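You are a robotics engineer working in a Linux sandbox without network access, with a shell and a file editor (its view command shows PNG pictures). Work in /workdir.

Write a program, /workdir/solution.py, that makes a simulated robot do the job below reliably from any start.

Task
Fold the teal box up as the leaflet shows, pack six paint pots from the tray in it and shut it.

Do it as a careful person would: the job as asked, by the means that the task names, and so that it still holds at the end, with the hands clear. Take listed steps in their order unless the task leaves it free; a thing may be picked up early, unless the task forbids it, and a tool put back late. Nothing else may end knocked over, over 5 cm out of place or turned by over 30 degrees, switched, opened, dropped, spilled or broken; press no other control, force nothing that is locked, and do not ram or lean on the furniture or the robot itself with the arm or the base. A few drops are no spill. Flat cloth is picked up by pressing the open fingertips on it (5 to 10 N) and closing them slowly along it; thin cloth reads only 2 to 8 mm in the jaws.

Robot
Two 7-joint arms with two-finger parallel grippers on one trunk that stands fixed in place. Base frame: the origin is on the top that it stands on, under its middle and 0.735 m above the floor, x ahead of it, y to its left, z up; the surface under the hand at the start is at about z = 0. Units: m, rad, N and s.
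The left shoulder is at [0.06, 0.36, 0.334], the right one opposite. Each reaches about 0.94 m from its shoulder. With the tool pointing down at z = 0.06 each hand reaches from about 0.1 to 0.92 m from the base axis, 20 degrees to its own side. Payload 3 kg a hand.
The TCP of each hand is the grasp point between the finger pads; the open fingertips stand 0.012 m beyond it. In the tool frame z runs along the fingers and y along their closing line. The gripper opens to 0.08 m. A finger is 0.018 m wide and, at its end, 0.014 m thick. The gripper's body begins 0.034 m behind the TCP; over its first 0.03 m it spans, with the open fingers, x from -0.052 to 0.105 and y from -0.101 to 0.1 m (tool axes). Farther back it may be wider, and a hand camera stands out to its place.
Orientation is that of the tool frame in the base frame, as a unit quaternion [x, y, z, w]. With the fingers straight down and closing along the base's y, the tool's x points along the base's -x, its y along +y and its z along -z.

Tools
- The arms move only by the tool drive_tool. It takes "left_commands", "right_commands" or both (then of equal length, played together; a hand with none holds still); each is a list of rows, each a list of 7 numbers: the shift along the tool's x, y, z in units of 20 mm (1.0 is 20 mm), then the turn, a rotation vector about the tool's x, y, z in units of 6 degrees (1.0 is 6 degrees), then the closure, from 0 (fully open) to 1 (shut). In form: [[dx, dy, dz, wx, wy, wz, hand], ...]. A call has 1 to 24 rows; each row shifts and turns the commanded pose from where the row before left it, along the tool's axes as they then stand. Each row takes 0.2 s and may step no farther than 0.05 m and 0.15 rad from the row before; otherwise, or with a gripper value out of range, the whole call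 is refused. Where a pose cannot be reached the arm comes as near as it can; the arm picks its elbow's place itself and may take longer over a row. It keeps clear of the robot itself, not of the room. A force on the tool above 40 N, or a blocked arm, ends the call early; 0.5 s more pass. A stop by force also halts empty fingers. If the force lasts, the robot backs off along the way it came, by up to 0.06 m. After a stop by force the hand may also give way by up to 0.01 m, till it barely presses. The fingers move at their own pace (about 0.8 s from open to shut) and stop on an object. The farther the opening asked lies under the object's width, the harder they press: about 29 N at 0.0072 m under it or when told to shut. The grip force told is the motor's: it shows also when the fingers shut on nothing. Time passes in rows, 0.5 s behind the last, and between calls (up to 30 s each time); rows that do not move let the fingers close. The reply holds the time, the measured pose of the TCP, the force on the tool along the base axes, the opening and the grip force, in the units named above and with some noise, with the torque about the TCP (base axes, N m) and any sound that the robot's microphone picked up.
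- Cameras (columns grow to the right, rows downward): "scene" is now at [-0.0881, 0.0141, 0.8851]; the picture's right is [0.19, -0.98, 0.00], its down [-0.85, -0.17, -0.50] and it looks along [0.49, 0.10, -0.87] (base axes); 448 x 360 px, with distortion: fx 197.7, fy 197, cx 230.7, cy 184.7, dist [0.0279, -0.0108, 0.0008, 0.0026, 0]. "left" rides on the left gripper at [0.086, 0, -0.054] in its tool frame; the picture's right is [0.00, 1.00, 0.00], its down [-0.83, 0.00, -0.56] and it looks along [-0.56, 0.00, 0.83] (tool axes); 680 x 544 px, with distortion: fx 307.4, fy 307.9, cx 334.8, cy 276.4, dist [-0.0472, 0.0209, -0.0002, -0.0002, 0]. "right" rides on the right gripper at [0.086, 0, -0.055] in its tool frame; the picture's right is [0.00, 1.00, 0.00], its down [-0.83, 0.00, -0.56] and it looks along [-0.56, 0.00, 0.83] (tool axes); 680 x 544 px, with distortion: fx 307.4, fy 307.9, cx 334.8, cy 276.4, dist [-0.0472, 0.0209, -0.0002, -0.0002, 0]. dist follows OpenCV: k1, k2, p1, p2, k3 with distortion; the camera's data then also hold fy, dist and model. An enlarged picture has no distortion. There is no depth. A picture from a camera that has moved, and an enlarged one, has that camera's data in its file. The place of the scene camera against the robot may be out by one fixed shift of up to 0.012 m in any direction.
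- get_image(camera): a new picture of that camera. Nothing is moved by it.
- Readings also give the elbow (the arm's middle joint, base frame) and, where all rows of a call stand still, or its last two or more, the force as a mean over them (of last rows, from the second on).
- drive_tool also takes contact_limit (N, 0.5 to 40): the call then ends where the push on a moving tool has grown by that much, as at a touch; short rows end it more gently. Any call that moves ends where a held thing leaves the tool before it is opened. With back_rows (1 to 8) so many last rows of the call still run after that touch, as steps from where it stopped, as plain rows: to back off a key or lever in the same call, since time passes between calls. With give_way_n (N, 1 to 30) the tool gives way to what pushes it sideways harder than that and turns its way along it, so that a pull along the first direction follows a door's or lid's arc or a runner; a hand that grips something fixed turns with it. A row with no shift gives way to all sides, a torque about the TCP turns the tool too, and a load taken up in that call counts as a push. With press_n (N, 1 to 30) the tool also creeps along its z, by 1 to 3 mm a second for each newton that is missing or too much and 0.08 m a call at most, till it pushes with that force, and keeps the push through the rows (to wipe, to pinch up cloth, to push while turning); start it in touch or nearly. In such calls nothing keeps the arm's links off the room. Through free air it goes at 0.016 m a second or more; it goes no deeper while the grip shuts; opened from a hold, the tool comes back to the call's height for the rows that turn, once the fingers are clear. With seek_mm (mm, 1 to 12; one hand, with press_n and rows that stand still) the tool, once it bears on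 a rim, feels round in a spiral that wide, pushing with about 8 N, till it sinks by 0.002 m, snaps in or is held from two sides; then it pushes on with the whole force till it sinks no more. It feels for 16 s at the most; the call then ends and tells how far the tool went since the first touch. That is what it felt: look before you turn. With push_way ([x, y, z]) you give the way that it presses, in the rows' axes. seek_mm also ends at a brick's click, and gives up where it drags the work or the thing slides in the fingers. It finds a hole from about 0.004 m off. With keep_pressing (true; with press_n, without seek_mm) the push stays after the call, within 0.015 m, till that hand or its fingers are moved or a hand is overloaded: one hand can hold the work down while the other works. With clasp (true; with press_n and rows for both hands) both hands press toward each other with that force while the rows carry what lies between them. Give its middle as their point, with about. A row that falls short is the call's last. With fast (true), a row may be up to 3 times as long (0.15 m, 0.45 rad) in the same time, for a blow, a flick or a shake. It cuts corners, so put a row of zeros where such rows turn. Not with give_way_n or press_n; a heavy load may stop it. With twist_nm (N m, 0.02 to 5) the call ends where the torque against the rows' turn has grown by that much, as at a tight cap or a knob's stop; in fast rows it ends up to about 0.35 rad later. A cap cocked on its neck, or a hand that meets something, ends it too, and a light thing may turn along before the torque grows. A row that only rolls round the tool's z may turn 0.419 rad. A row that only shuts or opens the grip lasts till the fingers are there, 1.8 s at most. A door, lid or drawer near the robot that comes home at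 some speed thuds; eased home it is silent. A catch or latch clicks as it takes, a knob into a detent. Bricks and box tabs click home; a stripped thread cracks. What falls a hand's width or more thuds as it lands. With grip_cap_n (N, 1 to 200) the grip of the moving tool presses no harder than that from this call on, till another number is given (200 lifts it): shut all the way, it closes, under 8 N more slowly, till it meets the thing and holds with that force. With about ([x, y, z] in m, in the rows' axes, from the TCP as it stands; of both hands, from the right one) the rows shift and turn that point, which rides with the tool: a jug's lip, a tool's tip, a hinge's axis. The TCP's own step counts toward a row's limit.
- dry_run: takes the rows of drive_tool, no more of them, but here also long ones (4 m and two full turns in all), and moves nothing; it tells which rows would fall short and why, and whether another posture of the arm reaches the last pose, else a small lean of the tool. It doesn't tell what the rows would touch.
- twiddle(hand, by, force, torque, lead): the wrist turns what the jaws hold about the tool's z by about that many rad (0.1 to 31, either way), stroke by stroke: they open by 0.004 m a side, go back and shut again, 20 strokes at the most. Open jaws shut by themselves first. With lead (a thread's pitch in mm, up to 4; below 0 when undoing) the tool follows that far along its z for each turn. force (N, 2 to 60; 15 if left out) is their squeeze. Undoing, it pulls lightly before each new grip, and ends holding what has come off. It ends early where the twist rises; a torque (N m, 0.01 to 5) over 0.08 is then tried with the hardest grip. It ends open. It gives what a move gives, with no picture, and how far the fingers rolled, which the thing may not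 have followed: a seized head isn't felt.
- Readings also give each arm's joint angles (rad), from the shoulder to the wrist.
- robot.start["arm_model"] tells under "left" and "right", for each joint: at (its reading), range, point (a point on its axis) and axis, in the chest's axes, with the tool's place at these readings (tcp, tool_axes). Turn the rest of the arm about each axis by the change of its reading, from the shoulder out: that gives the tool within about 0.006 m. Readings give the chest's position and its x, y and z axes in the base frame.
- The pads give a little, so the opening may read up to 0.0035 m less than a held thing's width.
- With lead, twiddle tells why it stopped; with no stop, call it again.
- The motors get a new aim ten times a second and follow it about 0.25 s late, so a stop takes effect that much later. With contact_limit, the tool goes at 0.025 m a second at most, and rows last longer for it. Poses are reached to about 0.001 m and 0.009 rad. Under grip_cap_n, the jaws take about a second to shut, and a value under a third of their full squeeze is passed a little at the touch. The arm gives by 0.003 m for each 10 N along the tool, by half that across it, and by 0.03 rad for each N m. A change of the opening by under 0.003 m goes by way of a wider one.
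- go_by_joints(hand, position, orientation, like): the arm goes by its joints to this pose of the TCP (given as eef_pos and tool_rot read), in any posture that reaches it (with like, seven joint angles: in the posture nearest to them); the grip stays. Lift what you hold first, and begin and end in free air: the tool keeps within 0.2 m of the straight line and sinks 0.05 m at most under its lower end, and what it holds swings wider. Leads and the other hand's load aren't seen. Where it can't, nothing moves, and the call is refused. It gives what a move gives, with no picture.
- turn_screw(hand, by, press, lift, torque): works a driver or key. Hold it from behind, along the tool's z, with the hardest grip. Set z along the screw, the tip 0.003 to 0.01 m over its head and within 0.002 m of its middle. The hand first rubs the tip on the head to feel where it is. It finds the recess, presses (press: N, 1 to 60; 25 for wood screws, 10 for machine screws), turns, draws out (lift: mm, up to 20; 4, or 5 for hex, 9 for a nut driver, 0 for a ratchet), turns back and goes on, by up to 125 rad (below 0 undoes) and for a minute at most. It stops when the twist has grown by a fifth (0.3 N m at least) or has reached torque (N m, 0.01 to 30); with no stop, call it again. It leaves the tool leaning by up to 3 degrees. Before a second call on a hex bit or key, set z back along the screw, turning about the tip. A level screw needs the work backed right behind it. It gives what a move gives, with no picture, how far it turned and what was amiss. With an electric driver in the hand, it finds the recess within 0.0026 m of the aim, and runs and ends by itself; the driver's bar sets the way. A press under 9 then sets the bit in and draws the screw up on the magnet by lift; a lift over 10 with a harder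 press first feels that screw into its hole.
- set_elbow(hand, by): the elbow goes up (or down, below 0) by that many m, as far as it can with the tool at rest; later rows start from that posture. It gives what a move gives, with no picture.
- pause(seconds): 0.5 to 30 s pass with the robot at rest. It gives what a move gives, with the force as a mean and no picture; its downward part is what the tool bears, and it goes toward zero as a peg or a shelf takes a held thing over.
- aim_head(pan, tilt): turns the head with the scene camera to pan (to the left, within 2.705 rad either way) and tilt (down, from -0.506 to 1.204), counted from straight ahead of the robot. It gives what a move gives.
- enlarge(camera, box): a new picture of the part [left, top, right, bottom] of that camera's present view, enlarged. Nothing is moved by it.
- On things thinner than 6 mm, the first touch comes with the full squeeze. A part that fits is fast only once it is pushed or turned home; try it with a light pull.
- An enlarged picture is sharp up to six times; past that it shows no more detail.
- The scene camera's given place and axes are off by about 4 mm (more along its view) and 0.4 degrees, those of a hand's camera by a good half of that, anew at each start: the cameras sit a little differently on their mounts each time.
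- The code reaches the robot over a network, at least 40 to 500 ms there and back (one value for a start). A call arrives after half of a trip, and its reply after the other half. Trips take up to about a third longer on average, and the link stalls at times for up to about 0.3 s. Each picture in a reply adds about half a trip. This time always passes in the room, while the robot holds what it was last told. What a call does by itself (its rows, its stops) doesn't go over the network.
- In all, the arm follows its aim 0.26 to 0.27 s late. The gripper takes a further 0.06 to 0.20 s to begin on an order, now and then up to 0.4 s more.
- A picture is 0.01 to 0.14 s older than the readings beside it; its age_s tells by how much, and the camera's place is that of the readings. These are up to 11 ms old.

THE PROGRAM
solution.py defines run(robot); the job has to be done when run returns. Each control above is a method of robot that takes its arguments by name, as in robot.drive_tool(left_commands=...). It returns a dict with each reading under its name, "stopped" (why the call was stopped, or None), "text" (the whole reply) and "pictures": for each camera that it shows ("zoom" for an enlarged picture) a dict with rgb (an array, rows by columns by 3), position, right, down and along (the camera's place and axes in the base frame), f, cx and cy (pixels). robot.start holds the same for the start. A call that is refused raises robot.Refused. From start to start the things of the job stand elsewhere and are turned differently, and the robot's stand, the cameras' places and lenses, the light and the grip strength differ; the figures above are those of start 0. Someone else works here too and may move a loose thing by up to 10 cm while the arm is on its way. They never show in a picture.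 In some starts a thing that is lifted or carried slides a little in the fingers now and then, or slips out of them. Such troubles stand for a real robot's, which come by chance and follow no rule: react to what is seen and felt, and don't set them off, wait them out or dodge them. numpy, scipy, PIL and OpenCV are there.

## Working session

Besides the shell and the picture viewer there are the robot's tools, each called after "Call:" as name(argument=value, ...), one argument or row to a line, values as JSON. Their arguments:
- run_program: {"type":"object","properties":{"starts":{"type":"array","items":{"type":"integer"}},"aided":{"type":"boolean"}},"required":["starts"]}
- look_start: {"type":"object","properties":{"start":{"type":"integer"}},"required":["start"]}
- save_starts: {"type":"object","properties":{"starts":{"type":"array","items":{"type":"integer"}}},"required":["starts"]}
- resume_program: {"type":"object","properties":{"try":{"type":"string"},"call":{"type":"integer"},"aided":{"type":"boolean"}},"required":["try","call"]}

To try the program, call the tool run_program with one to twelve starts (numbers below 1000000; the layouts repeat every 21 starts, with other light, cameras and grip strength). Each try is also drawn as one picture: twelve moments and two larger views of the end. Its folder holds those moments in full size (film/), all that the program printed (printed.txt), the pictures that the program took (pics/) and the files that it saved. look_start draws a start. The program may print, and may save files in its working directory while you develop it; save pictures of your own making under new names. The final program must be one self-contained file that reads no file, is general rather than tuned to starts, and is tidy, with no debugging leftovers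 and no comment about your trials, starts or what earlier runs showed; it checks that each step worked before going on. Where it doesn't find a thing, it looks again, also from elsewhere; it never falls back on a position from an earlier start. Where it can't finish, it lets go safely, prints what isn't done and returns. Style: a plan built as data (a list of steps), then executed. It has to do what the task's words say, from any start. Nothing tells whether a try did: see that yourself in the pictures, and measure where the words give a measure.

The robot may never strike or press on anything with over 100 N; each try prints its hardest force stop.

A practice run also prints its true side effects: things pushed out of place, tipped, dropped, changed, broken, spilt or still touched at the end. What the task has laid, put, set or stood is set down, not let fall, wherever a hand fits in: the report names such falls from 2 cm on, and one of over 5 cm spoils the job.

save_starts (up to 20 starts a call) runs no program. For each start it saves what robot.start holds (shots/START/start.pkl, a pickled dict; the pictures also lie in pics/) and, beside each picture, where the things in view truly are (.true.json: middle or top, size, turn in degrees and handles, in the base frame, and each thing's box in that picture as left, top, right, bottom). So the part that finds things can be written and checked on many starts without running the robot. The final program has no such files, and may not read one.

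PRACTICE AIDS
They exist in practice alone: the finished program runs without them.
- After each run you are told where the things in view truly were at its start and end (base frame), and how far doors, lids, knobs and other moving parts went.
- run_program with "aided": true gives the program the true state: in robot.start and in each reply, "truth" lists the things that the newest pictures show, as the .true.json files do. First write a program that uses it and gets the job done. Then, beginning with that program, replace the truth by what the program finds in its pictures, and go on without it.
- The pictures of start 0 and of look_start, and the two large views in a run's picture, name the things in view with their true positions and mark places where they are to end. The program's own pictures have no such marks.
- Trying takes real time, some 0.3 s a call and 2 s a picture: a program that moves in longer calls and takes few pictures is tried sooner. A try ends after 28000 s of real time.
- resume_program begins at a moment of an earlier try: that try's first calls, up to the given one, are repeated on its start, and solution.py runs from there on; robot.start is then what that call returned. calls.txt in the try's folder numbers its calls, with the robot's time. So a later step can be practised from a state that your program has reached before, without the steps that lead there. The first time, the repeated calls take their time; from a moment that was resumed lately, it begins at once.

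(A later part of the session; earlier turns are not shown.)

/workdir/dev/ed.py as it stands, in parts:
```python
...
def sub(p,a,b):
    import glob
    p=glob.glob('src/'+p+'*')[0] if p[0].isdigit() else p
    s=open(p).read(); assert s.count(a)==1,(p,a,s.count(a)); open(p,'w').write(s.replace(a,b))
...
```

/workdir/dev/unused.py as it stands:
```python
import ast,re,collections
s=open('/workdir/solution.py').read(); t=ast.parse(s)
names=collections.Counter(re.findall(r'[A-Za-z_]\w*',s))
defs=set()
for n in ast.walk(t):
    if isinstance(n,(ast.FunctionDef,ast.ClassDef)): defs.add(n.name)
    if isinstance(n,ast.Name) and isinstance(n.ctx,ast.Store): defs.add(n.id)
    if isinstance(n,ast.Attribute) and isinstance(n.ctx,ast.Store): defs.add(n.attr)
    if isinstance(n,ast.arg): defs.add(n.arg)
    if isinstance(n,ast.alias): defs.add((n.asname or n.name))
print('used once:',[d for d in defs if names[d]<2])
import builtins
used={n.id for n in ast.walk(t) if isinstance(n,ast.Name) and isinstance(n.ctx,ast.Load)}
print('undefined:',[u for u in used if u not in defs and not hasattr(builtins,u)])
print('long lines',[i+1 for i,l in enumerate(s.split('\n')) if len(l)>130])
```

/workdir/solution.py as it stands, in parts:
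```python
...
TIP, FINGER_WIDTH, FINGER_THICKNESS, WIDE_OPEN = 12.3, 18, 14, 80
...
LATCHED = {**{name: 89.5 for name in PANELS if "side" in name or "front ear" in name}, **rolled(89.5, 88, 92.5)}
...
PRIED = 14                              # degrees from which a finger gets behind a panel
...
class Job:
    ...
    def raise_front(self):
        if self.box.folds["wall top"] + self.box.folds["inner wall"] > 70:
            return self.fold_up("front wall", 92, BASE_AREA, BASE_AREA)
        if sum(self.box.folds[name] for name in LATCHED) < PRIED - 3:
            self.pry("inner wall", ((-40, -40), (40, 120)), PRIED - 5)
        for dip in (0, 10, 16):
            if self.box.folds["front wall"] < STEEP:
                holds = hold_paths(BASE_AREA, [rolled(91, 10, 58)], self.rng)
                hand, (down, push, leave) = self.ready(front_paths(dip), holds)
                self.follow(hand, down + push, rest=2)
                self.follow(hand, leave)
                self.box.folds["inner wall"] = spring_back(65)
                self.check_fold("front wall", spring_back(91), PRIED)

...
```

```bash
cd /workdir; cat src/40_vision.py
```

```text
# ---------------------------------------------------------------- seeing

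CAMERAS = ("scene", "left", "right")
FOLDS = list(PANELS)[1:]
MOUNT_DOUBT = np.array([(7, 7, 9, 7, 7, 7)] + [(2.3, 2.3, 3.5, 4, 4, 4)] * 2) / 1000       # shift and turn, m and rad
EDGE_DOUBT = 2.5                # pixels; generous, since neighbours on one edge err alike


class View:
    """A picture without its distortion, where its camera stood, and which pixels the robot does not hide."""

    def __init__(self, camera, picture, mounts, balls):
        self.camera, self.f, self.centre = CAMERAS.index(camera), picture["f"], np.array([picture["cx"], picture["cy"]])
        self.told = np.array(picture["position"]), np.column_stack([picture[axis] for axis in ("right", "down", "along")])
        self.correct(mounts)
        rgb = np.asarray(picture["rgb"], np.float32)
        clear = np.ones(rgb.shape[:2], np.float32)
        if picture.get("dist") is not None:
            lens, plain = (np.array([[self.f, 0, self.centre[0]], [0, fy, self.centre[1]], [0, 0, 1]]) for fy in (picture["fy"], self.f))
            rgb, clear = (cv2.undistort(image, lens, np.array(picture["dist"]), None, plain) for image in (rgb, clear))
        self.rgb = rgb
        rays = self.rays(np.stack(np.meshgrid(*(np.arange(1.5, size, 4) for size in clear.shape[::-1])), -1))
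        toward = balls[:, :3] - self.position
        along, tangent = rays @ toward.T, np.sqrt(np.maximum(length(toward) ** 2 - balls[:, 3] ** 2, 0))
        met_at = self.position[2] + rays[..., 2:] * (along - np.sqrt(np.maximum(along ** 2 - tangent ** 2, 0)))
        hidden = ((along > tangent) & (met_at > LID_HEIGHT)).any(-1)
        clear = (clear > 0.99) & (cv2.resize(hidden.astype(np.float32), clear.shape[::-1]) < 0.5)
        self.clear = ndimage.binary_erosion(clear, iterations=3).astype(np.float32)
        red, green, blue = cv2.split(cv2.GaussianBlur(rgb, (0, 0), 0.7))
        self.greener = green - red
        tint = self.greener / (green + red + 12) * (blue < 1.5 * green) * (blue > 0.55 * green)
        level = np.percentile(np.append(tint[tint > 0.16], np.full(500, 0.3)), 25)      # depends on the camera's colour cast
        self.teal = np.clip(10 * (tint - np.float32(level)) + 1.8, 0, 1)

    def pale(self):
        """Above zero where the picture is white or grey, below where it is wood or teal."""
        red, _, blue = cv2.split(cv2.GaussianBlur(self.rgb, (0, 0), 1))
        warmth = (red - blue) / (red + blue + 12)
        table = self.pixels(np.array(list(itertools.product(np.linspace(0.1, 0.45, 20), np.linspace(-0.3, 0.45, 40), [0]))))[None]
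        wood = np.median(sample(warmth, table)[sample(self.clear * (1 - self.teal), table) > 0.99])
        return (np.clip((wood - warmth) / 0.1, 0, 1) * (1 - self.teal) - 0.5) * self.clear

    def shows(self, points):
        return sample(self.clear, self.pixels(points)[None])[0] > 0.99

    def frame(self, points):
        """The part of the picture to enlarge for some points, as left, top, right and bottom."""
        pixels, size = self.pixels(points), np.array(self.clear.shape[::-1])
        half = size / 2 * np.clip(((np.ptp(pixels, axis=0) + 16) / size).max(), 0.17, 1)
        middle = np.clip((pixels.min(0) + pixels.max(0)) / 2, half, size - half)
        return [int(edge) for edge in (*middle - half, *middle + half)]

    def correct(self, mounts):
        (position, axes), mount = self.told, mounts[self.camera]
        self.position, self.axes = position + axes @ mount[:3], axes @ Rotation.from_rotvec(mount[3:]).as_matrix()

    def pixels(self, points):
        local = (points - self.position) @ self.axes
        return self.centre + self.f * local[..., :2] / np.maximum(local[..., 2:], 1e-3)

    def rays(self, pixels):
        return unit((pixels - self.centre) / self.f @ self.axes[:, :2].T + self.axes[:, 2])


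def sample(image, pixels):
    """The values of an image at a table of pixels; zero outside it."""
    return cv2.remap(image, pixels.astype(np.float32), None, cv2.INTER_LINEAR)


def gathered(layers, points, weights, places):
    """What a weighted pattern of points gathers from some (view, image) layers, at each of several places on the table."""
    cloud = points @ inverse(turn(UP, places[:, 2])) + (places * (1, 1, 0))[:, None]
    return sum(sample(image, view.pixels(cloud)) for view, image in layers) @ weights


def best_place(layers, points, weights, middle, spread, rng):
    step = np.array([0.02, 0.02, 6])
    places = middle + spread * rng.uniform(-1, 1, (int(np.clip(4 * np.prod(spread / step), 500, 20000)), 3))
    for shrink in 0.6 ** np.arange(7):
        places = places[np.argsort(-gathered(layers, points, weights, places))[:60]]
        places = np.vstack([places, np.tile(places, (8, 1)) + rng.normal(0, 0.6 * shrink * step, (480, 3))])
    return places[0]


def plate(middle, *halves):
    """The pattern of a pale rectangle: points just inside its outline, which count for it, and just outside."""
    margins, ring = np.array([-25, -10, -3, 3, 10, 25]), along_outline(SQUARE[:, :2], 0.2)
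    points = [middle + ring @ (halves + margin * MM * unit(halves)) for margin in margins]
    return np.concatenate(points), np.repeat(-np.sign(margins), len(ring)) * 2 / len(margins) / len(ring)


SHEET = np.array([0, LEAFLET_SLANT, LEAFLET_SIZE[2]]) / 2
PLATES = {"leaflet": plate(SHEET, SHEET, LEAFLET_SIZE * X / 2), "tray": plate(TRAY_SIZE * UP / 2, TRAY_SIZE * X / 2, TRAY_SIZE * Y / 2)}


def find_lids(view):
    """The middles of the pots' lids, each a dot of colour in a white ring."""
    grid = np.stack(np.meshgrid(*(np.arange(*TABLE_CORNERS[::2, i], MM) for i in (0, 1)), LID_HEIGHT), -1)[:, :, 0]
    white = np.log(sample(cv2.GaussianBlur(view.rgb, (0, 0), 0.6).min(2), view.pixels(grid)) + 8)

    def around(radius, count):
        shifts = np.rint(radius * heading(np.arange(count) * 360 / count)[:, :2]).astype(int)
        return np.sort([np.roll(white, shift, (0, 1)) for shift in shifts], axis=0)

    ring, dot = around(15.3, 16), np.concatenate([around(9, 12), around(4, 4)])
    likeness = (ring[3] - dot.max(0) - np.ptp(dot, axis=0) / 2) * sample(view.clear, view.pixels(grid))
    rim = cv2.GaussianBlur(around(13.5, 32).mean(0) - around(10.5, 32).mean(0), (0, 0), 1)
    labels, count = ndimage.label(ndimage.binary_dilation(likeness > 0.25, iterations=4))
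    return [np.average(grid[labels == i], axis=0, weights=np.exp(20 * rim[labels == i])) for i in range(1, count + 1)]


def distinct(lids):
    return [lid for i, lid in enumerate(lids) if all(length(lid - other) > 0.025 for other in lids[:i])]


def slabs():
    """Each panel as the planes around it, with which of them are teal, and as points on its edges, with their directions."""
    planes, teal, edges = [], [], []
    for index, (name, panel) in enumerate(PANELS.items()):
        starts, ends = panel.outline, np.roll(panel.outline, -1, 0)
        outward = np.cross(unit(ends - starts), UP)
        outward *= np.sign(np.sum(outward * (starts - starts.mean(0)), 1))[:, None]
        creases = [other for fold, other in PANELS.items() if other.parent and name in (fold, other.parent)]
        rows = [((0, 0, 1, CARD), True), ((0, 0, -1, 0), True)]
        for a, b, normal in zip(starts, ends, outward):
            rows.append(((*normal, normal @ a), any(abs((a - c.hinge) @ c.out) + abs((b - c.hinge) @ c.out) < 1 for c in creases)))
            count = int(length(b - a) / 9)
            edges += [(index, *(a + (b - a) * (i + 0.5) / count)[:2], z, *unit(b - a)) for i in range(count) for z in (0, CARD)]
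        rows += rows[:1] * (10 - len(rows))
        planes.append([plane for plane, _ in rows])
        teal.append([painted for _, painted in rows])
    edges = np.array(edges)
    return np.array(planes), np.array(teal), edges[:, 0].astype(int), edges[:, 1:4], edges[:, 4:]


SLAB_PLANES, SLAB_TEAL, EDGE_PANEL, EDGE_POINTS, EDGE_DIRECTIONS = slabs()


def hangs_on(name, fold):
    return name is not None and (name == fold or hangs_on(PANELS[name].parent, fold))


MOVED_BY = np.array([[hangs_on(name, fold) for fold in FOLDS] for name in PANELS])

# Points of the box at which teal should end in a view, their panels and pixels, the ways out of the teal and how far off it ends.
Edges = namedtuple("Edges", "points panels pixels normals misses")


class Sighting:
    """A state of the box, compared with the borders of the teal in some views."""

    def __init__(self, box, views, reach=4):
        self.box, self.views = box, views
        R, t = (np.array(column) for column in zip(*box.frames().values()))
        self.R, self.t = box.axes @ R, box.world(t)
        self.edges = [self.match(view, reach) for view in views]
        self.panels = np.concatenate([edges.panels for edges in self.edges])
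        self.met = np.exp(-(np.concatenate([edges.misses for edges in self.edges]) / 3) ** 2)
        self.score, self.agreement = np.sum(self.met - 0.35), self.met.sum() / (len(self.met) + 10)

    def cast(self, view, pixels):
        """Which panel each pixel should show, or -1, and whether it should be teal."""
        normals = SLAB_PLANES[..., :3] @ inverse(self.R)
        ahead = SLAB_PLANES[..., 3] * MM + apply(normals, self.t - view.position)
        slope = normals.astype(np.float32) @ view.rays(pixels).T.astype(np.float32) + np.float32(1e-9)
        depth = ahead[..., None].astype(np.float32) / slope
        entries = np.where(slope < 0, depth, 0)
        entry = entries.max(1)
        entry[entry >= np.where(slope < 0, np.inf, depth).min(1)] = np.inf
        panel, each = entry.argmin(0), np.arange(len(pixels))
        hit = np.isfinite(entry[panel, each])
        return np.where(hit, panel, -1), hit & SLAB_TEAL[panel, entries[panel, :, each].argmax(1)]

    def match(self, view, reach):
        points = apply(self.R[EDGE_PANEL], EDGE_POINTS * MM) + self.t[EDGE_PANEL]
        pixels = view.pixels(points)
        normals = unit(view.pixels(points + apply(self.R[EDGE_PANEL], EDGE_DIRECTIONS * MM)) - pixels + 1e-9) @ [[0, 1], [-1, 0]]
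        seen = np.flatnonzero(view.shows(points))
        (panel, teal), (other_panel, other_teal) = (self.cast(view, pixels[seen] + side * normals[seen]) for side in (-0.4, 0.4))
        normals[seen[other_teal]] *= -1
        seen = seen[(teal != other_teal) & ((panel == EDGE_PANEL[seen]) | (other_panel == EDGE_PANEL[seen]))]
        seen = seen[self.cast(view, pixels[seen] - 3 * normals[seen])[1] & ~self.cast(view, pixels[seen] + 1.5 * normals[seen])[1]]
        steps = np.arange(-reach - 2, reach + 2.1, 0.5)
        lines = pixels[:, None] + steps[:, None] * normals[:, None]
        greener, inside, clear = (sample(image, lines)[seen] for image in (view.greener, view.teal, view.clear))
        drop = greener[:, 1:-5] - greener[:, 5:-1]
        before, peak, after = drop[:, :-2], drop[:, 1:-1], drop[:, 2:]
        ends = ((peak >= before) & (peak > after) & (peak > 0.25 * greener[:, :-8]) & (inside[:, :-8] > 0.5)
                & (inside[:, 7:-1] < 0.8) & (clear[:, 4:-4] > 0.99))
        misses = np.where(ends, steps[4:-4] + (after - before) / (4 * np.maximum(2 * peak - before - after, 1e-6)), 1000)
        misses = misses[np.arange(len(seen)), abs(misses).argmin(1)]
        return Edges(points[seen], EDGE_PANEL[seen], pixels[seen], normals[seen], misses)

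    def equations(self, tolerance):
        """The weighted misses, and how they change with the box's place, its folds and the cameras' mounts."""
        hinges = apply(self.R[1:], np.array([PANELS[name].hinge for name in FOLDS]) * MM) + self.t[1:]
        axes = apply(self.R[1:], np.cross([PANELS[name].out for name in FOLDS], UP))
        blocks = []
        for view, (points, panels, pixels, normals, misses) in zip(self.views, self.edges):
            local = (points - view.position) @ view.axes
            slope = np.column_stack([view.f * normals, np.sum((view.centre - pixels) * normals, 1)]) / local[:, 2:]
            pull = slope @ view.axes.T
            yaw = np.cross(points - self.box.origin, pull)[:, 2]
            folds = np.sum(np.cross(points[:, None] - hinges, pull[:, None]) * axes, 2) * MOVED_BY[panels]
            mounts = np.zeros((len(points), 6 * len(CAMERAS)))
            mounts[:, 6 * view.camera:6 * view.camera + 6] = -np.hstack([slope, np.cross(local, slope)])
            weight = np.maximum(1 - (misses / tolerance) ** 2, 0) / EDGE_DOUBT
            blocks.append(weight[:, None] * np.column_stack([pull[:, :2], np.radians(yaw), np.radians(folds), mounts, misses]))
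        table = np.vstack(blocks)
        return table[:, :-1], table[:, -1]


class Fit(namedtuple("Fit", "sighting doubt fold_doubts mounts knowledge")):
    """A sighting at its best, how uncertain its place and its folds are, and what is known of the mounts with it."""

    def sure(self, folds=()):
        return self.sighting.agreement > 0.62 and self.doubt < 0.002 and all(self.fold_doubts[name] < 3 for name in folds)


class Eyes:
    """Finds things in views, and learns from the box how each camera really sits on its mount."""

    def __init__(self, rng):
        self.rng, self.locked = rng, []         # the folds that cannot change any more
        self.mounts, self.knowledge = np.zeros((len(CAMERAS), 6)), np.diag(MOUNT_DOUBT.ravel() ** -2)

    def fit(self, box, views, changed, reaches=(14, 10, 7, 5, 3, 3)):
        folds = np.array([box.folds[name] for name in FOLDS])
        prior = np.concatenate([box.place, folds * (folds > 2), self.mounts.ravel()])
        loose = (folds > 2) & ~np.isin(FOLDS, self.locked)
        doubt = np.array([0.02, 0.02, 5, *np.where(np.isin(FOLDS, changed), 12, np.where(loose, 4, 0.1))])
        known, state, own = linalg.block_diag(np.diag(doubt ** -2), self.knowledge), prior, len(doubt)
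        for reach in (*reaches, None):
            box = Box(*state[:3], zip(FOLDS, state[3:]))
            for view in views:
                view.correct(state[own:].reshape(-1, 6))
            if reach:
                J, misses = Sighting(box, views, reach).equations(reach)
                covariance = np.linalg.inv(J.T @ J + known)
                state = state + covariance @ (J.T @ misses + known @ (prior - state))
        doubt = np.sqrt(np.diag(np.linalg.inv((J.T @ J + known)[:own, :own])))
        return Fit(Sighting(box, views), length(doubt[:3] * PLACE_SCALE), dict(zip(FOLDS, doubt[3:])),
                   state[own:].reshape(-1, 6), np.linalg.inv(covariance[own:, own:]))

    def find_box(self, box, views, spread, changed=()):
        """The best fit within a spread of places around the box. A fold that changed, or that fits badly, is tried at all angles."""
        def better(old, new):
            return new if new.sighting.score > old.sighting.score and new.sighting.met.sum() > old.sighting.met.sum() + 3 else old

        fit = self.fit(box, views, changed)
        if fit.sighting.agreement < 0.75:
            layers = [(view, cv2.GaussianBlur((view.teal - 0.5) * view.clear, (0, 0), 2)) for view in views]
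            points = box.local(box.points())[::7] * MM
            for twist in range(20 - spread[2], spread[2], 40):
                place = best_place(layers, points, np.ones(len(points)), box.place + twist * UP, (*spread[:2], 20), self.rng)
                fit = better(fit, self.fit(box.moved(place), views, changed))
        for index, name in enumerate(FOLDS, 1):
            found = fit.sighting
            met = found.met[found.panels == index]
            if name not in self.locked and met.sum() < 0.5 * len(met) + (5 if name in changed else -3):
                boxes = [found.box.folded({name: angle}) for angle in range(0, 121, 4)]
                fit = better(fit, self.fit(max(boxes, key=lambda box: Sighting(box, views).score), views, changed, (7, 5, 3, 3)))
        return fit

    def find_plate(self, name, view, middle, spread):
        """The place of the leaflet or the tray, and which share of its outline is seen there and at the spread's middle."""
        layers = [(view, view.pale())]
        place = best_place(layers, *PLATES[name], middle, spread, self.rng)
        return place, *gathered(layers, *PLATES[name], np.array([place, middle]))

    def learn(self, fit):
        self.mounts, self.knowledge = fit.mounts, fit.knowledge
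```

```bash
cd /workdir; sed -n 155,210p src/70_moves.py; grep -n "TIP, FINGER" src/*; cat dev/ed.py
```

```text
        down = [at(behind, 78, z, folds=AS_IT_IS) for z in (HOVER, 30)]
        fold = [at(y, gap, speed=0.05) for y, gap in ((58, 78), (52, 66), (47, 54), (43, 42), (40, 30), (38, 20), (38, 11))]
        fold[-1] = fold[-1]._replace(folds=[{name: 170}])
        paths.append(Path([down, fold, fold[-2::-1] + [at(88, 78), at(88, 78, HOVER, folds=AS_IT_IS)]], lean_cost(lean * Y)))
    return paths


def rolled(*degrees):
    return dict(zip(("front wall", "wall top", "inner wall"), degrees))


LATCHED = {**{name: 89.5 for name in PANELS if "side" in name or "front ear" in name}, **rolled(89.5, 88, 92.5)}
FRONT_UP = [    # leading edge of the fingertip (y, z) and the folds of the front's three creases
    (-180, 12, (0, 0, 25)), (-163, 38, (6, 6, 40)), (-138, 61, (20, 10, 50)), (-118, 70, (30, 10, 58)),
    (-100, 77, (45, 10, 58)), (-77, 80, (62, 10, 58)), (-55, 78, (78, 10, 58)), (-37, 73, (91, 10, 58))]
ROLL_OVER = [   # tip of the inner finger's pad (y, z), gap between the pads, outward lean of the hand and the folds
    (-152, 64, 46, 14, (45, 1, 28)), (-112, 73, 58, 28, (55, 6, 50)), (-72, 73, 58, 38, (80, 9, 55)),
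    (-58, 69, 47, 38, (88, 9, 62)), (-46, 58, 40, 28, (90, 11, 82)), (-46, 48, 38, 10, (90, 13, 100)),
    (-50, 42, 34, 0, (90, 16, 110)), (-60, 42, 21, 0, (90, 22, 118)), (-72, 42, 0, 0, (90, 35, 124))]
PALM_CLEAR = 27.5   # height of the grasp point at which the palm is still just over the rolled wall
SEATING = [         # the gap between the pads at first and at last, and the palm's push
    (17, 17, None), (17, 17, 5), (6, 6, 3), (6, 6, 30), (6, 10, 30), (17, 17, 30), (6, 6, 16), (6, 6, 30), (6, 10, 30)]


def front_paths(dip):
    """A fingertip gets behind the raised inner wall, pushes the whole front up against the ears and then dips."""
    paths = []
    for (R, cost), x in itertools.product(facing(PANELS["front wall"], (0, 90), (0, -15, 15), (0, 12, 24)), (-15, 0, 15)):
        def at(y, z, **more):
            return Way(np.array([x, y, z]) - fingertip(R, Y - UP), R, **more)

        down = [at(-196, z, folds=AS_IT_IS) for z in (HOVER, 10)]
        push = [at(y, z, speed=0.05, folds=[rolled(*folds)] if i % 2 else None) for i, (y, z, folds) in enumerate(FRONT_UP)]
        push.append(push[-1]._replace(p=push[-1].p - dip * UP, folds=None))
        paths.append(Path([down, push, [at(-70, 84, speed=0.07), at(-140, 84, speed=0.07), at(-150, 115, folds=AS_IT_IS)]], cost))
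    return paths


def roll_paths():
    """One finger pushes the inner wall over the ears and down, while the other, lower one backs the front wall."""
    paths = []
    for half, x in itertools.product((90, 270), (-12, 0, 12)):
        def at(y, z, gap, lean=0, **more):
            R = pointing_down(half, -lean * Y)
            return Way(np.array([x, y, z]) - gap / 2 * turn(X, lean) @ Y - TIP * R[:, 2], R, gap, **more)

        down = [at(-185, z, 36, folds=AS_IT_IS) for z in (110, 56)]
        over = [at(*row, speed=0.04 if i < 3 else 0.02, folds=[rolled(*folds)] if i in (2, 3, 6) else None)
                for i, (*row, folds) in enumerate(ROLL_OVER)]
        paths.append(Path([down, over, [at(-55, HOVER, 36, folds=[LATCHED])]], abs(x) / 100))
    return paths


def raise_paths(box, to=68):
    """The jaws pinch a standing wing and swing the lid up around the foot of the back wall."""
src/20_arm.py:5:TIP, FINGER_WIDTH, FINGER_THICKNESS, WIDE_OPEN = 12.3, 18, 14, 80
import os; os.chdir('/workdir')
def sub(p,a,b):
    import glob
    p=glob.glob('src/'+p+'*')[0] if p[0].isdigit() else p
    s=open(p).read(); assert s.count(a)==1,(p,a,s.count(a)); open(p,'w').write(s.replace(a,b))
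def between(p,a,b,new):
    import glob
    p=glob.glob('src/'+p+'*')[0] if p[0].isdigit() else p
    s=open(p).read(); i=s.index(a); k=s.index(b,i) if b else len(s); open(p,'w').write(s[:i]+new+s[k:])
```

```bash
cd /workdir; python3 - <<'E'
exec(open('/workdir/dev/ed.py').read())
sub('70','''def rolled(*degrees):
    return dict(zip(("front wall", "wall top", "inner wall"), degrees))
''','''FRONT = "front wall", "wall top", "inner wall"


def rolled(*degrees):
    return dict(zip(FRONT, degrees))
''')
sub('80','for name in LATCHED) < PRIED - 3','for name in FRONT) < PRIED - 3')
sub('20','TIP, FINGER_WIDTH, FINGER_THICKNESS, WIDE_OPEN = 12.3, 18, 14, 80','TIP, FINGER_THICKNESS, WIDE_OPEN = 12.3, 14, 80')
E
cat src/*.py > solution.py; python3 dev/unused.py; cp solution.py my/solution_094.py
```

```text
used once: []
undefined: ['trouble', 'stop']
long lines [420, 446, 520, 553, 609, 673, 894, 910, 937, 1039, 1053, 1073, 1166, 1429]
```

Call:
run_program(
  starts=[100,101,102,103,104,105,106,107,108,109,119,120],
)

```text
start 100: the program ran to its end; ended at 1901 s after 947 calls; force stops 0; side effects: none; picture: runs/094_start100/film.png
truly, at the start (base frame, m): teal box middle [0.118, 0.202, 0.002], turned -80.0 degrees; paint pot middle [0.165, -0.07, 0.018], turned 36.0 degrees; teal box inside top [0.119, 0.202, 0.003], turned -80.0 degrees; paint pot middle [0.133, -0.008, 0.018], turned 24.0 degrees; paint pot middle [0.225, -0.038, 0.018], turned 10.0 degrees; paint pot middle [0.193, 0.024, 0.018], turned 38.0 degrees; paint pot middle [0.197, -0.132, 0.018], turned 8.0 degrees; paint pot middle [0.258, -0.1, 0.018], turned 22.0 degrees; box leaflet middle [0.624, 0.146, 0.133], turned -101.0 degrees; folded blue t-shirt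 middle [0.326, -0.367, 0.031], turned -89.0 degrees; teal box lid flap middle [0.405, 0.252, 0.002], turned to 0.0 degrees (shut 90.0, open 0.0); folded green t-shirt middle [0.328, -0.363, 0.01], turned -91.0 degrees; teal box lid middle [0.314, 0.236, 0.002], turned to 0.0 degrees (shut 90.0, open 0.0); teal box left lid wing middle [0.3, 0.334, 0.002], turned to 0.0 degrees (shut 90.0, open 0.0); teal box right lid wing middle [0.334, 0.139, 0.002], turned to 0.0 degrees (shut 90.0, open 0.0)
truly, at the end (base frame, m): teal box middle [0.368, 0.121, 0.002], turned 0.0 degrees; paint pot middle [0.341, 0.158, 0.017], turned 58.0 degrees; teal box inside top [0.368, 0.123, 0.003], turned 0.0 degrees; paint pot middle [0.318, 0.123, 0.017], turned 20.0 degrees; paint pot middle [0.363, 0.121, 0.017], turned 8.0 degrees; paint pot middle [0.338, 0.084, 0.017], turned -49.0 degrees; paint pot middle [0.409, 0.14, 0.017], turned 56.0 degrees; paint pot middle [0.399, 0.095, 0.017], turned 3.0 degrees; folded blue t-shirt middle [0.326, -0.367, 0.031], turned -89.0 degrees; folded green t-shirt middle [0.328, -0.363, 0.01], turned -91.0 degrees; teal box back wall middle [0.368, 0.199, 0.027], turned to 87.5 degrees (shut 90.0, open 0.0); teal box left back ear middle [0.313, 0.195, 0.027], turned to 89.4 degrees (shut 90.0, open 0.0); teal box right back ear middle [0.424, 0.194, 0.027], turned to 89.4 degrees (shut 90.0, open 0.0)
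truly, parts that move: teal box lid flap turns from 90 (shut) to 0 (open) degrees: 0 at the start, 0 to 113.7 on the way, 88 at the end; teal box lid turns from 90 (shut) to 0 (open) degrees: 0 at the start, -0.7 to 91.5 on the way, 91.5 at the end; teal box left lid wing turns from 90 (shut) to 0 (open) degrees: 0 at the start, 0 to 165.3 on the way, 89.7 at the end; teal box right lid wing turns from 90 (shut) to 0 (open) degrees: 0 at the start, -0.1 to 168.1 on the way, 89.7 at the end; teal box left back ear turns from 90 (shut) to 0 (open) degrees: 0 at the start, -1.7 to 171.2 on the way, 89.4 at the end; teal box back wall turns from 90 (shut) to 0 (open) degrees: -0 at the start, -1.3 to 87.5 on the way, 87.5 at the end; teal box left side turns from 90 (shut) to 0 (open) degrees: -0 at the start, -0 to 135.2 on the way, 89.2 at the end; teal box right back ear turns from 90 (shut) to 0 (open) degrees: 0 at the start, -3.7 to 172 on the way, 89.4 at the end
The box is folded, packed and shut.

start 101: the program ran to its end; ended at 1314 s after 886 calls; force stops 0; side effects: none; picture: runs/094_start101/film.png
truly, at the start (base frame, m): teal box middle [0.163, 0.136, 0.002], turned -83.0 degrees; paint pot middle [0.158, -0.183, 0.018], turned -159.0 degrees; teal box inside top [0.165, 0.136, 0.003], turned -83.0 degrees; paint pot middle [0.167, -0.085, 0.018], turned -161.0 degrees; paint pot middle [0.255, -0.195, 0.018], turned -145.0 degrees; paint pot middle [0.202, -0.237, 0.018], turned -131.0 degrees; paint pot middle [0.114, -0.128, 0.018], turned -147.0 degrees; paint pot middle [0.211, -0.14, 0.018], turned -133.0 degrees; box leaflet middle [0.609, 0.17, 0.133], turned -83.0 degrees; folded blue t-shirt middle [0.326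, -0.467, 0.031], turned -89.0 degrees; folded green t-shirt middle [0.328, -0.463, 0.01], turned -91.0 degrees; teal box lid flap middle [0.453, 0.17, 0.002], turned to 0.0 degrees (shut 90.0, open 0.0); teal box right lid wing middle [0.376, 0.061, 0.002], turned to 0.0 degrees (shut 90.0, open 0.0); teal box lid middle [0.361, 0.159, 0.002], turned to 0.0 degrees (shut 90.0, open 0.0); teal box right back ear middle [0.277, 0.039, 0.002], turned to 0.0 degrees (shut 90.0, open 0.0); teal box left lid wing middle [0.353, 0.258, 0.002], turned to 0.0 degrees (shut 90.0, open 0.0)
truly, at the end (base frame, m): teal box middle [0.355, 0.171, 0.002], turned -3.0 degrees; teal box lid middle [0.355, 0.179, 0.053], turned to 92.2 degrees (shut 90.0, open 0.0); teal box wall top middle [0.351, 0.098, 0.053], turned to 84.7 degrees (shut 90.0, open 0.0); teal box lid flap middle [0.351, 0.106, 0.032], turned to 87.5 degrees (shut 90.0, open 0.0); teal box inner wall middle [0.351, 0.102, 0.028], turned to 94.4 degrees (shut 90.0, open 0.0); teal box front wall middle [0.351, 0.095, 0.027], turned to 89.5 degrees (shut 90.0, open 0.0); teal box right lid wing middle [0.435, 0.172, 0.033], turned to 87.8 degrees (shut 90.0, open 0.0); teal box left lid wing middle [0.275, 0.179, 0.033], turned to 88.5 degrees (shut 90.0, open 0.0); teal box left front ear middle [0.296, 0.101, 0.027], turned to 89.6 degrees (shut 90.0, open 0.0); teal box right side middle [0.439, 0.168, 0.027], turned to 89.2 degrees (shut 90.0, open 0.0); teal box left side middle [0.27, 0.175, 0.027], turned to 89.2 degrees (shut 90.0, open 0.0); teal box back wall middle [0.358, 0.249, 0.027], turned to 87.5 degrees (shut 90.0, open 0.0); teal box left back ear middle [0.302, 0.247, 0.027], turned to 89.5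 degrees (shut 90.0, open 0.0); box leaflet middle [0.609, 0.17, 0.133], turned -83.0 degrees; folded blue t-shirt middle [0.326, -0.467, 0.031], turned -89.0 degrees; folded green t-shirt middle [0.328, -0.463, 0.01], turned -91.0 degrees
truly, parts that move: teal box lid flap turns from 90 (shut) to 0 (open) degrees: 0 at the start, 0 to 111.6 on the way, 87.5 at the end; teal box right lid wing turns from 90 (shut) to 0 (open) degrees: 0 at the start, 0 to 162.8 on the way, 87.8 at the end; teal box lid turns from 90 (shut) to 0 (open) degrees: 0 at the start, -0.9 to 92.2 on the way, 92.2 at the end; teal box right back ear turns from 90 (shut) to 0 (open) degrees: 0 at the start, -3.3 to 172 on the way, 89.5 at the end; teal box left lid wing turns from 90 (shut) to 0 (open) degrees: 0 at the start, 0 to 165.3 on the way, 88.5 at the end; teal box left back ear turns from 90 (shut) to 0 (open) degrees: 0 at the start, -0.9 to 171.1 on the way, 89.5 at the end; teal box back wall turns from 90 (shut) to 0 (open) degrees: -0 at the start, -1.2 to 87.5 on the way, 87.5 at the end; teal box right side turns from 90 (shut) to 0 (open) degrees: -0 at the start, -0.1 to 136.2 on the way, 89.2 at the end
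Trying to fold up the flap: the lid flap stands at only 1 degrees
The box is folded, packed and shut.

start 102: the program ran to its end; ended at 1267 s after 853 calls; force stops 2, the hardest at 40 N; side effects: none; picture: runs/094_start102/film.png
truly, at the start (base frame, m): teal box middle [0.185, 0.139, 0.002], turned -111.0 degrees; paint pot middle [0.181, -0.073, 0.018], turned -22.0 degrees; teal box inside top [0.187, 0.138, 0.003], turned -111.0 degrees; paint pot middle [0.159, -0.14, 0.018], turned -10.0 degrees; paint pot middle [0.203, -0.227, 0.018], turned -24.0 degrees; paint pot middle [0.245, -0.094, 0.018], turned -8.0 degrees; paint pot middle [0.224, -0.161, 0.018], turned -36.0 degrees; paint pot middle [0.138, -0.207, 0.018], turned -38.0 degrees; box leaflet middle [0.618, 0.124, 0.133], turned -85.0 degrees; teal box lid flap middle [0.458, 0.035, 0.002], turned to 0.0 degrees (shut 90.0, open 0.0); teal box lid middle [0.372, 0.068, 0.002], turned to 0.0 degrees (shut 90.0, open 0.0); teal box left lid wing middle [0.41, 0.16, 0.002], turned to 0.0 degrees (shut 90.0, open 0.0); teal box right lid wing middle [0.339, -0.025, 0.002], turned to 0.0 degrees (shut 90.0, open 0.0); folded blue t-shirt middle [0.325, -0.517, 0.031], turned -89.0 degrees; folded green t-shirt middle [0.328, -0.513, 0.01], turned -91.0 degrees; teal box back wall middle [0.281, 0.103, 0.002], turned to -0.0 degrees (shut 90.0, open 0.0)
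truly, at the end (base frame, m): teal box middle [0.338, 0.079, 0.002], turned 3.0 degrees; paint pot middle [0.308, 0.116, 0.017], turned 14.0 degrees; teal box inside top [0.338, 0.081, 0.003], turned 3.0 degrees; paint pot middle [0.287, 0.077, 0.017], turned -111.0 degrees; paint pot middle [0.333, 0.079, 0.017], turned -29.0 degrees; paint pot middle [0.312, 0.041, 0.017], turned -1.0 degrees; paint pot middle [0.378, 0.1, 0.017], turned -46.0 degrees; paint pot middle [0.371, 0.06, 0.017], turned -162.0 degrees; folded blue t-shirt middle [0.325, -0.517, 0.031], turned -89.0 degrees; folded green t-shirt middle [0.328, -0.513, 0.01], turned -91.0 degrees; teal box back wall middle [0.335, 0.157, 0.027], turned to 87.5 degrees (shut 90.0, open 0.0); teal box right back ear middle [0.391, 0.155, 0.027], turned to 89.6 degrees (shut 90.0, open 0.0)
truly, parts that move: teal box lid flap turns from 90 (shut) to 0 (open) degrees: 0 at the start, 0 to 115.4 on the way, 87.2 at the end; teal box lid turns from 90 (shut) to 0 (open) degrees: 0 at the start, -0.5 to 92.4 on the way, 92.4 at the end; teal box left lid wing turns from 90 (shut) to 0 (open) degrees: 0 at the start, 0 to 167.2 on the way, 88.9 at the end; teal box right lid wing turns from 90 (shut) to 0 (open) degrees: 0 at the start, 0 to 164.1 on the way, 87.9 at the end; teal box back wall turns from 90 (shut) to 0 (open) degrees: -0 at the start, -2.2 to 87.5 on the way, 87.5 at the end; teal box left side turns from 90 (shut) to 0 (open) degrees: -0 at the start, -0 to 135.7 on the way, 89.3 at the end; teal box left back ear turns from 90 (shut) to 0 (open) degrees: 0 at the start, -1.2 to 172 on the way, 92.6 at the end; teal box left front ear turns from 90 (shut) to 0 (open) degrees: -0 at the start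, -2.5 to 142.9 on the way, 89.6 at the end
The box is folded, packed and shut.

start 103: the program ran to its end; ended at 1612 s after 891 calls; force stops 2, the hardest at 40 N; side effects: none; picture: runs/094_start103/film.png
truly, at the start (base frame, m): teal box middle [0.174, 0.186, 0.002], turned -105.0 degrees; paint pot middle [0.187, -0.062, 0.018], turned 51.0 degrees; teal box inside top [0.176, 0.186, 0.003], turned -105.0 degrees; paint pot middle [0.181, -0.159, 0.018], turned 49.0 degrees; paint pot middle [0.227, -0.212, 0.018], turned 21.0 degrees; paint pot middle [0.135, -0.106, 0.018], turned 37.0 degrees; paint pot middle [0.279, -0.168, 0.018], turned 35.0 degrees; paint pot middle [0.233, -0.115, 0.018], turned 23.0 degrees; box leaflet middle [0.649, 0.111, 0.133], turned -97.0 degrees; teal box lid flap middle [0.456, 0.109, 0.002], turned to 0.0 degrees (shut 90.0, open 0.0); teal box lid middle [0.367, 0.133, 0.002], turned to 0.0 degrees (shut 90.0, open 0.0); teal box left lid wing middle [0.396, 0.228, 0.002], turned to 0.0 degrees (shut 90.0, open 0.0); folded blue t-shirt middle [0.325, -0.467, 0.031], turned -89.0 degrees; teal box right lid wing middle [0.343, 0.037, 0.002], turned to 0.0 degrees (shut 90.0, open 0.0); folded green t-shirt middle [0.328, -0.463, 0.01], turned -91.0 degrees; teal box back wall middle [0.273, 0.159, 0.002], turned to -0.0 degrees (shut 90.0, open 0.0)
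truly, at the end (base frame, m): teal box middle [0.375, 0.117, 0.002], turned -2.0 degrees; paint pot middle [0.348, 0.155, 0.017], turned 63.0 degrees; teal box inside top [0.375, 0.119, 0.003], turned -2.0 degrees; paint pot middle [0.325, 0.121, 0.017], turned -158.0 degrees; paint pot middle [0.369, 0.118, 0.017], turned 0.0 degrees; paint pot middle [0.344, 0.08, 0.017], turned 24.0 degrees; paint pot middle [0.415, 0.134, 0.017], turned 70.0 degrees; paint pot middle [0.404, 0.091, 0.017], turned 36.0 degrees; folded blue t-shirt middle [0.325, -0.467, 0.031], turned -89.0 degrees; folded green t-shirt middle [0.328, -0.463, 0.01], turned -91.0 degrees; teal box back wall middle [0.377, 0.195, 0.027], turned to 87.5 degrees (shut 90.0, open 0.0); teal box left back ear middle [0.321, 0.192, 0.027], turned to 89.5 degrees (shut 90.0, open 0.0); teal box right back ear middle [0.433, 0.189, 0.027], turned to 89.5 degrees (shut 90.0, open 0.0)
truly, parts that move: teal box lid flap turns from 90 (shut) to 0 (open) degrees: 0 at the start, 0 to 111.5 on the way, 87.4 at the end; teal box lid turns from 90 (shut) to 0 (open) degrees: 0 at the start, -0.7 to 92.3 on the way, 92.3 at the end; teal box left lid wing turns from 90 (shut) to 0 (open) degrees: 0 at the start, -0.1 to 165.6 on the way, 89.4 at the end; teal box right lid wing turns from 90 (shut) to 0 (open) degrees: 0 at the start, 0 to 164 on the way, 88.9 at the end; teal box back wall turns from 90 (shut) to 0 (open) degrees: -0 at the start, -1.2 to 87.5 on the way, 87.5 at the end; teal box left back ear turns from 90 (shut) to 0 (open) degrees: 0 at the start, -1 to 169.3 on the way, 89.5 at the end; teal box left side turns from 90 (shut) to 0 (open) degrees: -0 at the start, -0 to 136.4 on the way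, 89.2 at the end; teal box left front ear turns from 90 (shut) to 0 (open) degrees: -0 at the start, -3.6 to 142.5 on the way, 89.6 at the end
Trying to crease the right back ear: stopped in row 16 (right hand): the force on the tool passed its limit at 40 N (the readings are from after the stop); the commanded pose is now the measured one
Trying to pack pot 1: a pot is not where it was
Trying to pack pot 3: stopped in row 3 (left hand): the held thing left the tool; the commanded pose is now the measured one
The box is folded, packed and shut.

start 104: the program ran to its end; ended at 1866 s after 1010 calls; force stops 2, the hardest at 40 N; side effects: none; picture: runs/094_start104/film.png
truly, at the start (base frame, m): teal box middle [0.103, 0.177, 0.002], turned -127.0 degrees; paint pot middle [0.158, -0.181, 0.018], turned -108.0 degrees; teal box inside top [0.104, 0.176, 0.003], turned -127.0 degrees; paint pot middle [0.228, -0.181, 0.018], turned -80.0 degrees; paint pot middle [0.088, -0.113, 0.018], turned -110.0 degrees; paint pot middle [0.158, -0.113, 0.018], turned -82.0 degrees; paint pot middle [0.088, -0.181, 0.018], turned -96.0 degrees; paint pot middle [0.228, -0.113, 0.018], turned -94.0 degrees; box leaflet middle [0.558, 0.111, 0.133], turned -105.0 degrees; teal box left lid wing middle [0.324, 0.132, 0.002], turned to 0.0 degrees (shut 90.0, open 0.0); folded blue t-shirt middle [0.276, -0.517, 0.031], turned -89.0 degrees; teal box lid flap middle [0.335, -0.001, 0.002], turned to 0.0 degrees (shut 90.0, open 0.0); folded green t-shirt middle [0.279, -0.513, 0.01], turned -91.0 degrees; teal box lid middle [0.261, 0.055, 0.002], turned to 0.0 degrees (shut 90.0, open 0.0); teal box left back ear middle [0.25, 0.202, 0.002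], turned to 0.0 degrees (shut 90.0, open 0.0)
truly, at the end (base frame, m): teal box middle [0.302, 0.123, 0.002], turned -2.0 degrees; paint pot middle [0.276, 0.161, 0.017], turned 68.0 degrees; teal box inside top [0.302, 0.124, 0.003], turned -2.0 degrees; paint pot middle [0.252, 0.127, 0.017], turned 70.0 degrees; paint pot middle [0.297, 0.123, 0.017], turned -72.0 degrees; paint pot middle [0.271, 0.089, 0.017], turned -162.0 degrees; paint pot middle [0.344, 0.14, 0.017], turned -146.0 degrees; paint pot middle [0.331, 0.098, 0.017], turned -90.0 degrees; folded blue t-shirt middle [0.276, -0.517, 0.031], turned -89.0 degrees; folded green t-shirt middle [0.279, -0.513, 0.01], turned -91.0 degrees; teal box back wall middle [0.305, 0.2, 0.027], turned to 87.5 degrees (shut 90.0, open 0.0); teal box right back ear middle [0.361, 0.194, 0.027], turned to 89.6 degrees (shut 90.0, open 0.0); teal box left back ear middle [0.249, 0.198, 0.027], turned to 89.6 degrees (shut 90.0, open 0.0)
truly, parts that move: teal box left lid wing turns from 90 (shut) to 0 (open) degrees: 0 at the start, 0 to 167.2 on the way, 90 at the end; teal box lid flap turns from 90 (shut) to 0 (open) degrees: 0 at the start, 0 to 113.5 on the way, 87.6 at the end; teal box lid turns from 90 (shut) to 0 (open) degrees: 0 at the start, -0.5 to 92.1 on the way, 92.1 at the end; teal box left back ear turns from 90 (shut) to 0 (open) degrees: 0 at the start, -1 to 172 on the way, 89.6 at the end; teal box left side turns from 90 (shut) to 0 (open) degrees: -0 at the start, -0 to 136.3 on the way, 89.2 at the end; teal box left front ear turns from 90 (shut) to 0 (open) degrees: -0 at the start, -3.4 to 142.7 on the way, 89.6 at the end; teal box back wall turns from 90 (shut) to 0 (open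) degrees: -0 at the start, -1.2 to 87.5 on the way, 87.5 at the end; teal box right back ear turns from 90 (shut) to 0 (open) degrees: 0 at the start, -5.9 to 172 on the way, 89.6 at the end
Trying to pack pot 6: stopped in row 17 (left hand): the held thing left the tool; the commanded pose is now the measured one
The box is folded, packed and shut.

start 105: the program ran to its end; ended at 1412 s after 911 calls; force stops 1, the hardest at 40 N; side effects: none; picture: runs/094_start105/film.png
truly, at the start (base frame, m): teal box middle [0.14, 0.191, 0.002], turned -61.0 degrees; paint pot middle [0.276, -0.193, 0.018], turned -148.0 degrees; teal box inside top [0.142, 0.191, 0.003], turned -61.0 degrees; paint pot middle [0.221, -0.232, 0.018], turned -134.0 degrees; paint pot middle [0.18, -0.175, 0.018], turned -162.0 degrees; paint pot middle [0.195, -0.079, 0.018], turned -164.0 degrees; paint pot middle [0.139, -0.119, 0.018], turned -150.0 degrees; paint pot middle [0.235, -0.136, 0.018], turned -136.0 degrees; box leaflet middle [0.599, 0.201, 0.133], turned -91.0 degrees; folded blue t-shirt middle [0.325, -0.517, 0.031], turned -89.0 degrees; folded green t-shirt middle [0.328, -0.513, 0.01], turned -91.0 degrees; teal box right lid wing middle [0.366, 0.201, 0.002], turned to 0.0 degrees (shut 90.0, open 0.0); teal box lid flap middle [0.396, 0.331, 0.002], turned to 0.0 degrees (shut 90.0, open 0.0); teal box right back ear middle [0.282, 0.143, 0.002], turned to 0.0 degrees (shut 90.0, open 0.0); tray middle [0.208, -0.156, 0.005], turned -144.0 degrees; teal box lid middle [0.315, 0.286, 0.002], turned to 0.0 degrees (shut 90.0, open 0.0)
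truly, at the end (base frame, m): teal box middle [0.336, 0.123, 0.002], turned -5.0 degrees; teal box lid middle [0.336, 0.13, 0.053], turned to 92.1 degrees (shut 90.0, open 0.0); teal box wall top middle [0.33, 0.05, 0.053], turned to 89.0 degrees (shut 90.0, open 0.0); teal box lid flap middle [0.33, 0.058, 0.033], turned to 87.6 degrees (shut 90.0, open 0.0); teal box inner wall middle [0.33, 0.054, 0.028], turned to 90.2 degrees (shut 90.0, open 0.0); teal box front wall middle [0.33, 0.047, 0.027], turned to 89.4 degrees (shut 90.0, open 0.0); teal box right lid wing middle [0.416, 0.121, 0.034], turned to 88.2 degrees (shut 90.0, open 0.0); teal box left lid wing middle [0.256, 0.133, 0.034], turned to 88.3 degrees (shut 90.0, open 0.0); teal box left front ear middle [0.275, 0.054, 0.027], turned to 89.6 degrees (shut 90.0, open 0.0); teal box right side middle [0.42, 0.116, 0.027], turned to 89.2 degrees (shut 90.0, open 0.0); teal box left side middle [0.252, 0.13, 0.027], turned to 89.2 degrees (shut 90.0, open 0.0); teal box back wall middle [0.342, 0.201, 0.027], turned to 87.5 degrees (shut 90.0, open 0.0); teal box left back ear middle [0.286, 0.201, 0.027], turned to 89.5 degrees (shut 90.0, open 0.0); folded blue t-shirt middle [0.325, -0.517, 0.031], turned -89.0 degrees; box leaflet middle [0.601, 0.2, 0.133], turned -92.0 degrees; folded green t-shirt middle [0.328, -0.513, 0.01], turned -91.0 degrees
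truly, parts that move: teal box right lid wing turns from 90 (shut) to 0 (open) degrees: 0 at the start, 0 to 165.2 on the way, 88.2 at the end; teal box lid flap turns from 90 (shut) to 0 (open) degrees: 0 at the start, 0 to 113.4 on the way, 87.6 at the end; teal box right back ear turns from 90 (shut) to 0 (open) degrees: 0 at the start, -2.2 to 172 on the way, 89.5 at the end; teal box lid turns from 90 (shut) to 0 (open) degrees: 0 at the start, -1 to 92.1 on the way, 92.1 at the end; teal box left lid wing turns from 90 (shut) to 0 (open) degrees: 0 at the start, 0 to 165.1 on the way, 88.3 at the end; teal box left back ear turns from 90 (shut) to 0 (open) degrees: 0 at the start, -4.3 to 170.3 on the way, 89.5 at the end; teal box back wall turns from 90 (shut) to 0 (open) degrees: -0 at the start, -1.1 to 87.5 on the way, 87.5 at the end; teal box right side turns from 90 (shut) to 0 (open) degrees: -0 at the start, -0 to 135.6 on the way, 89.2 at the end
Trying to raise the front wall: the inner wall stands at only 4 degrees
The box is folded, packed and shut.

start 106: the program ran to its end; ended at 1601 s after 1001 calls; force stops 0; side effects: none; picture: runs/094_start106/film.png
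truly, at the start (base frame, m): teal box middle [0.136, 0.187, 0.002], turned -62.0 degrees; paint pot middle [0.214, -0.182, 0.018], turned -1.0 degrees; teal box inside top [0.137, 0.188, 0.003], turned -62.0 degrees; paint pot middle [0.208, -0.112, 0.018], turned -13.0 degrees; paint pot middle [0.134, -0.048, 0.018], turned 1.0 degrees; paint pot middle [0.14, -0.118, 0.018], turned 13.0 degrees; paint pot middle [0.202, -0.042, 0.018], turned 15.0 degrees; paint pot middle [0.146, -0.188, 0.018], turned -15.0 degrees; box leaflet middle [0.539, 0.041, 0.133], turned -108.0 degrees; teal box right lid wing middle [0.361, 0.196, 0.002], turned to 0.0 degrees (shut 90.0, open 0.0)
truly, at the end (base frame, m): teal box middle [0.365, 0.189, 0.002], turned -4.0 degrees; teal box lid middle [0.366, 0.196, 0.053], turned to 92.4 degrees (shut 90.0, open 0.0); teal box wall top middle [0.36, 0.116, 0.053], turned to 82.9 degrees (shut 90.0, open 0.0); teal box lid flap middle [0.361, 0.124, 0.032], turned to 87.3 degrees (shut 90.0, open 0.0); teal box inner wall middle [0.36, 0.12, 0.028], turned to 96.2 degrees (shut 90.0, open 0.0); teal box front wall middle [0.36, 0.113, 0.027], turned to 89.5 degrees (shut 90.0, open 0.0); teal box left lid wing middle [0.286, 0.199, 0.033], turned to 88.7 degrees (shut 90.0, open 0.0); teal box left front ear middle [0.305, 0.12, 0.027], turned to 89.6 degrees (shut 90.0, open 0.0); teal box right side middle [0.449, 0.183, 0.027], turned to 89.3 degrees (shut 90.0, open 0.0); teal box left side middle [0.281, 0.195, 0.027], turned to 89.3 degrees (shut 90.0, open 0.0); teal box back wall middle [0.371, 0.267, 0.027], turned to 87.6 degrees (shut 90.0, open 0.0); teal box left back ear middle [0.315, 0.266, 0.027], turned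 to 89.9 degrees (shut 90.0, open 0.0); box leaflet middle [0.539, 0.041, 0.133], turned -108.0 degrees; folded blue t-shirt middle [0.275, -0.467, 0.031], turned -89.0 degrees; folded green t-shirt middle [0.278, -0.463, 0.01], turned -91.0 degrees; tray middle [0.174, -0.115, 0.005], turned 5.0 degrees
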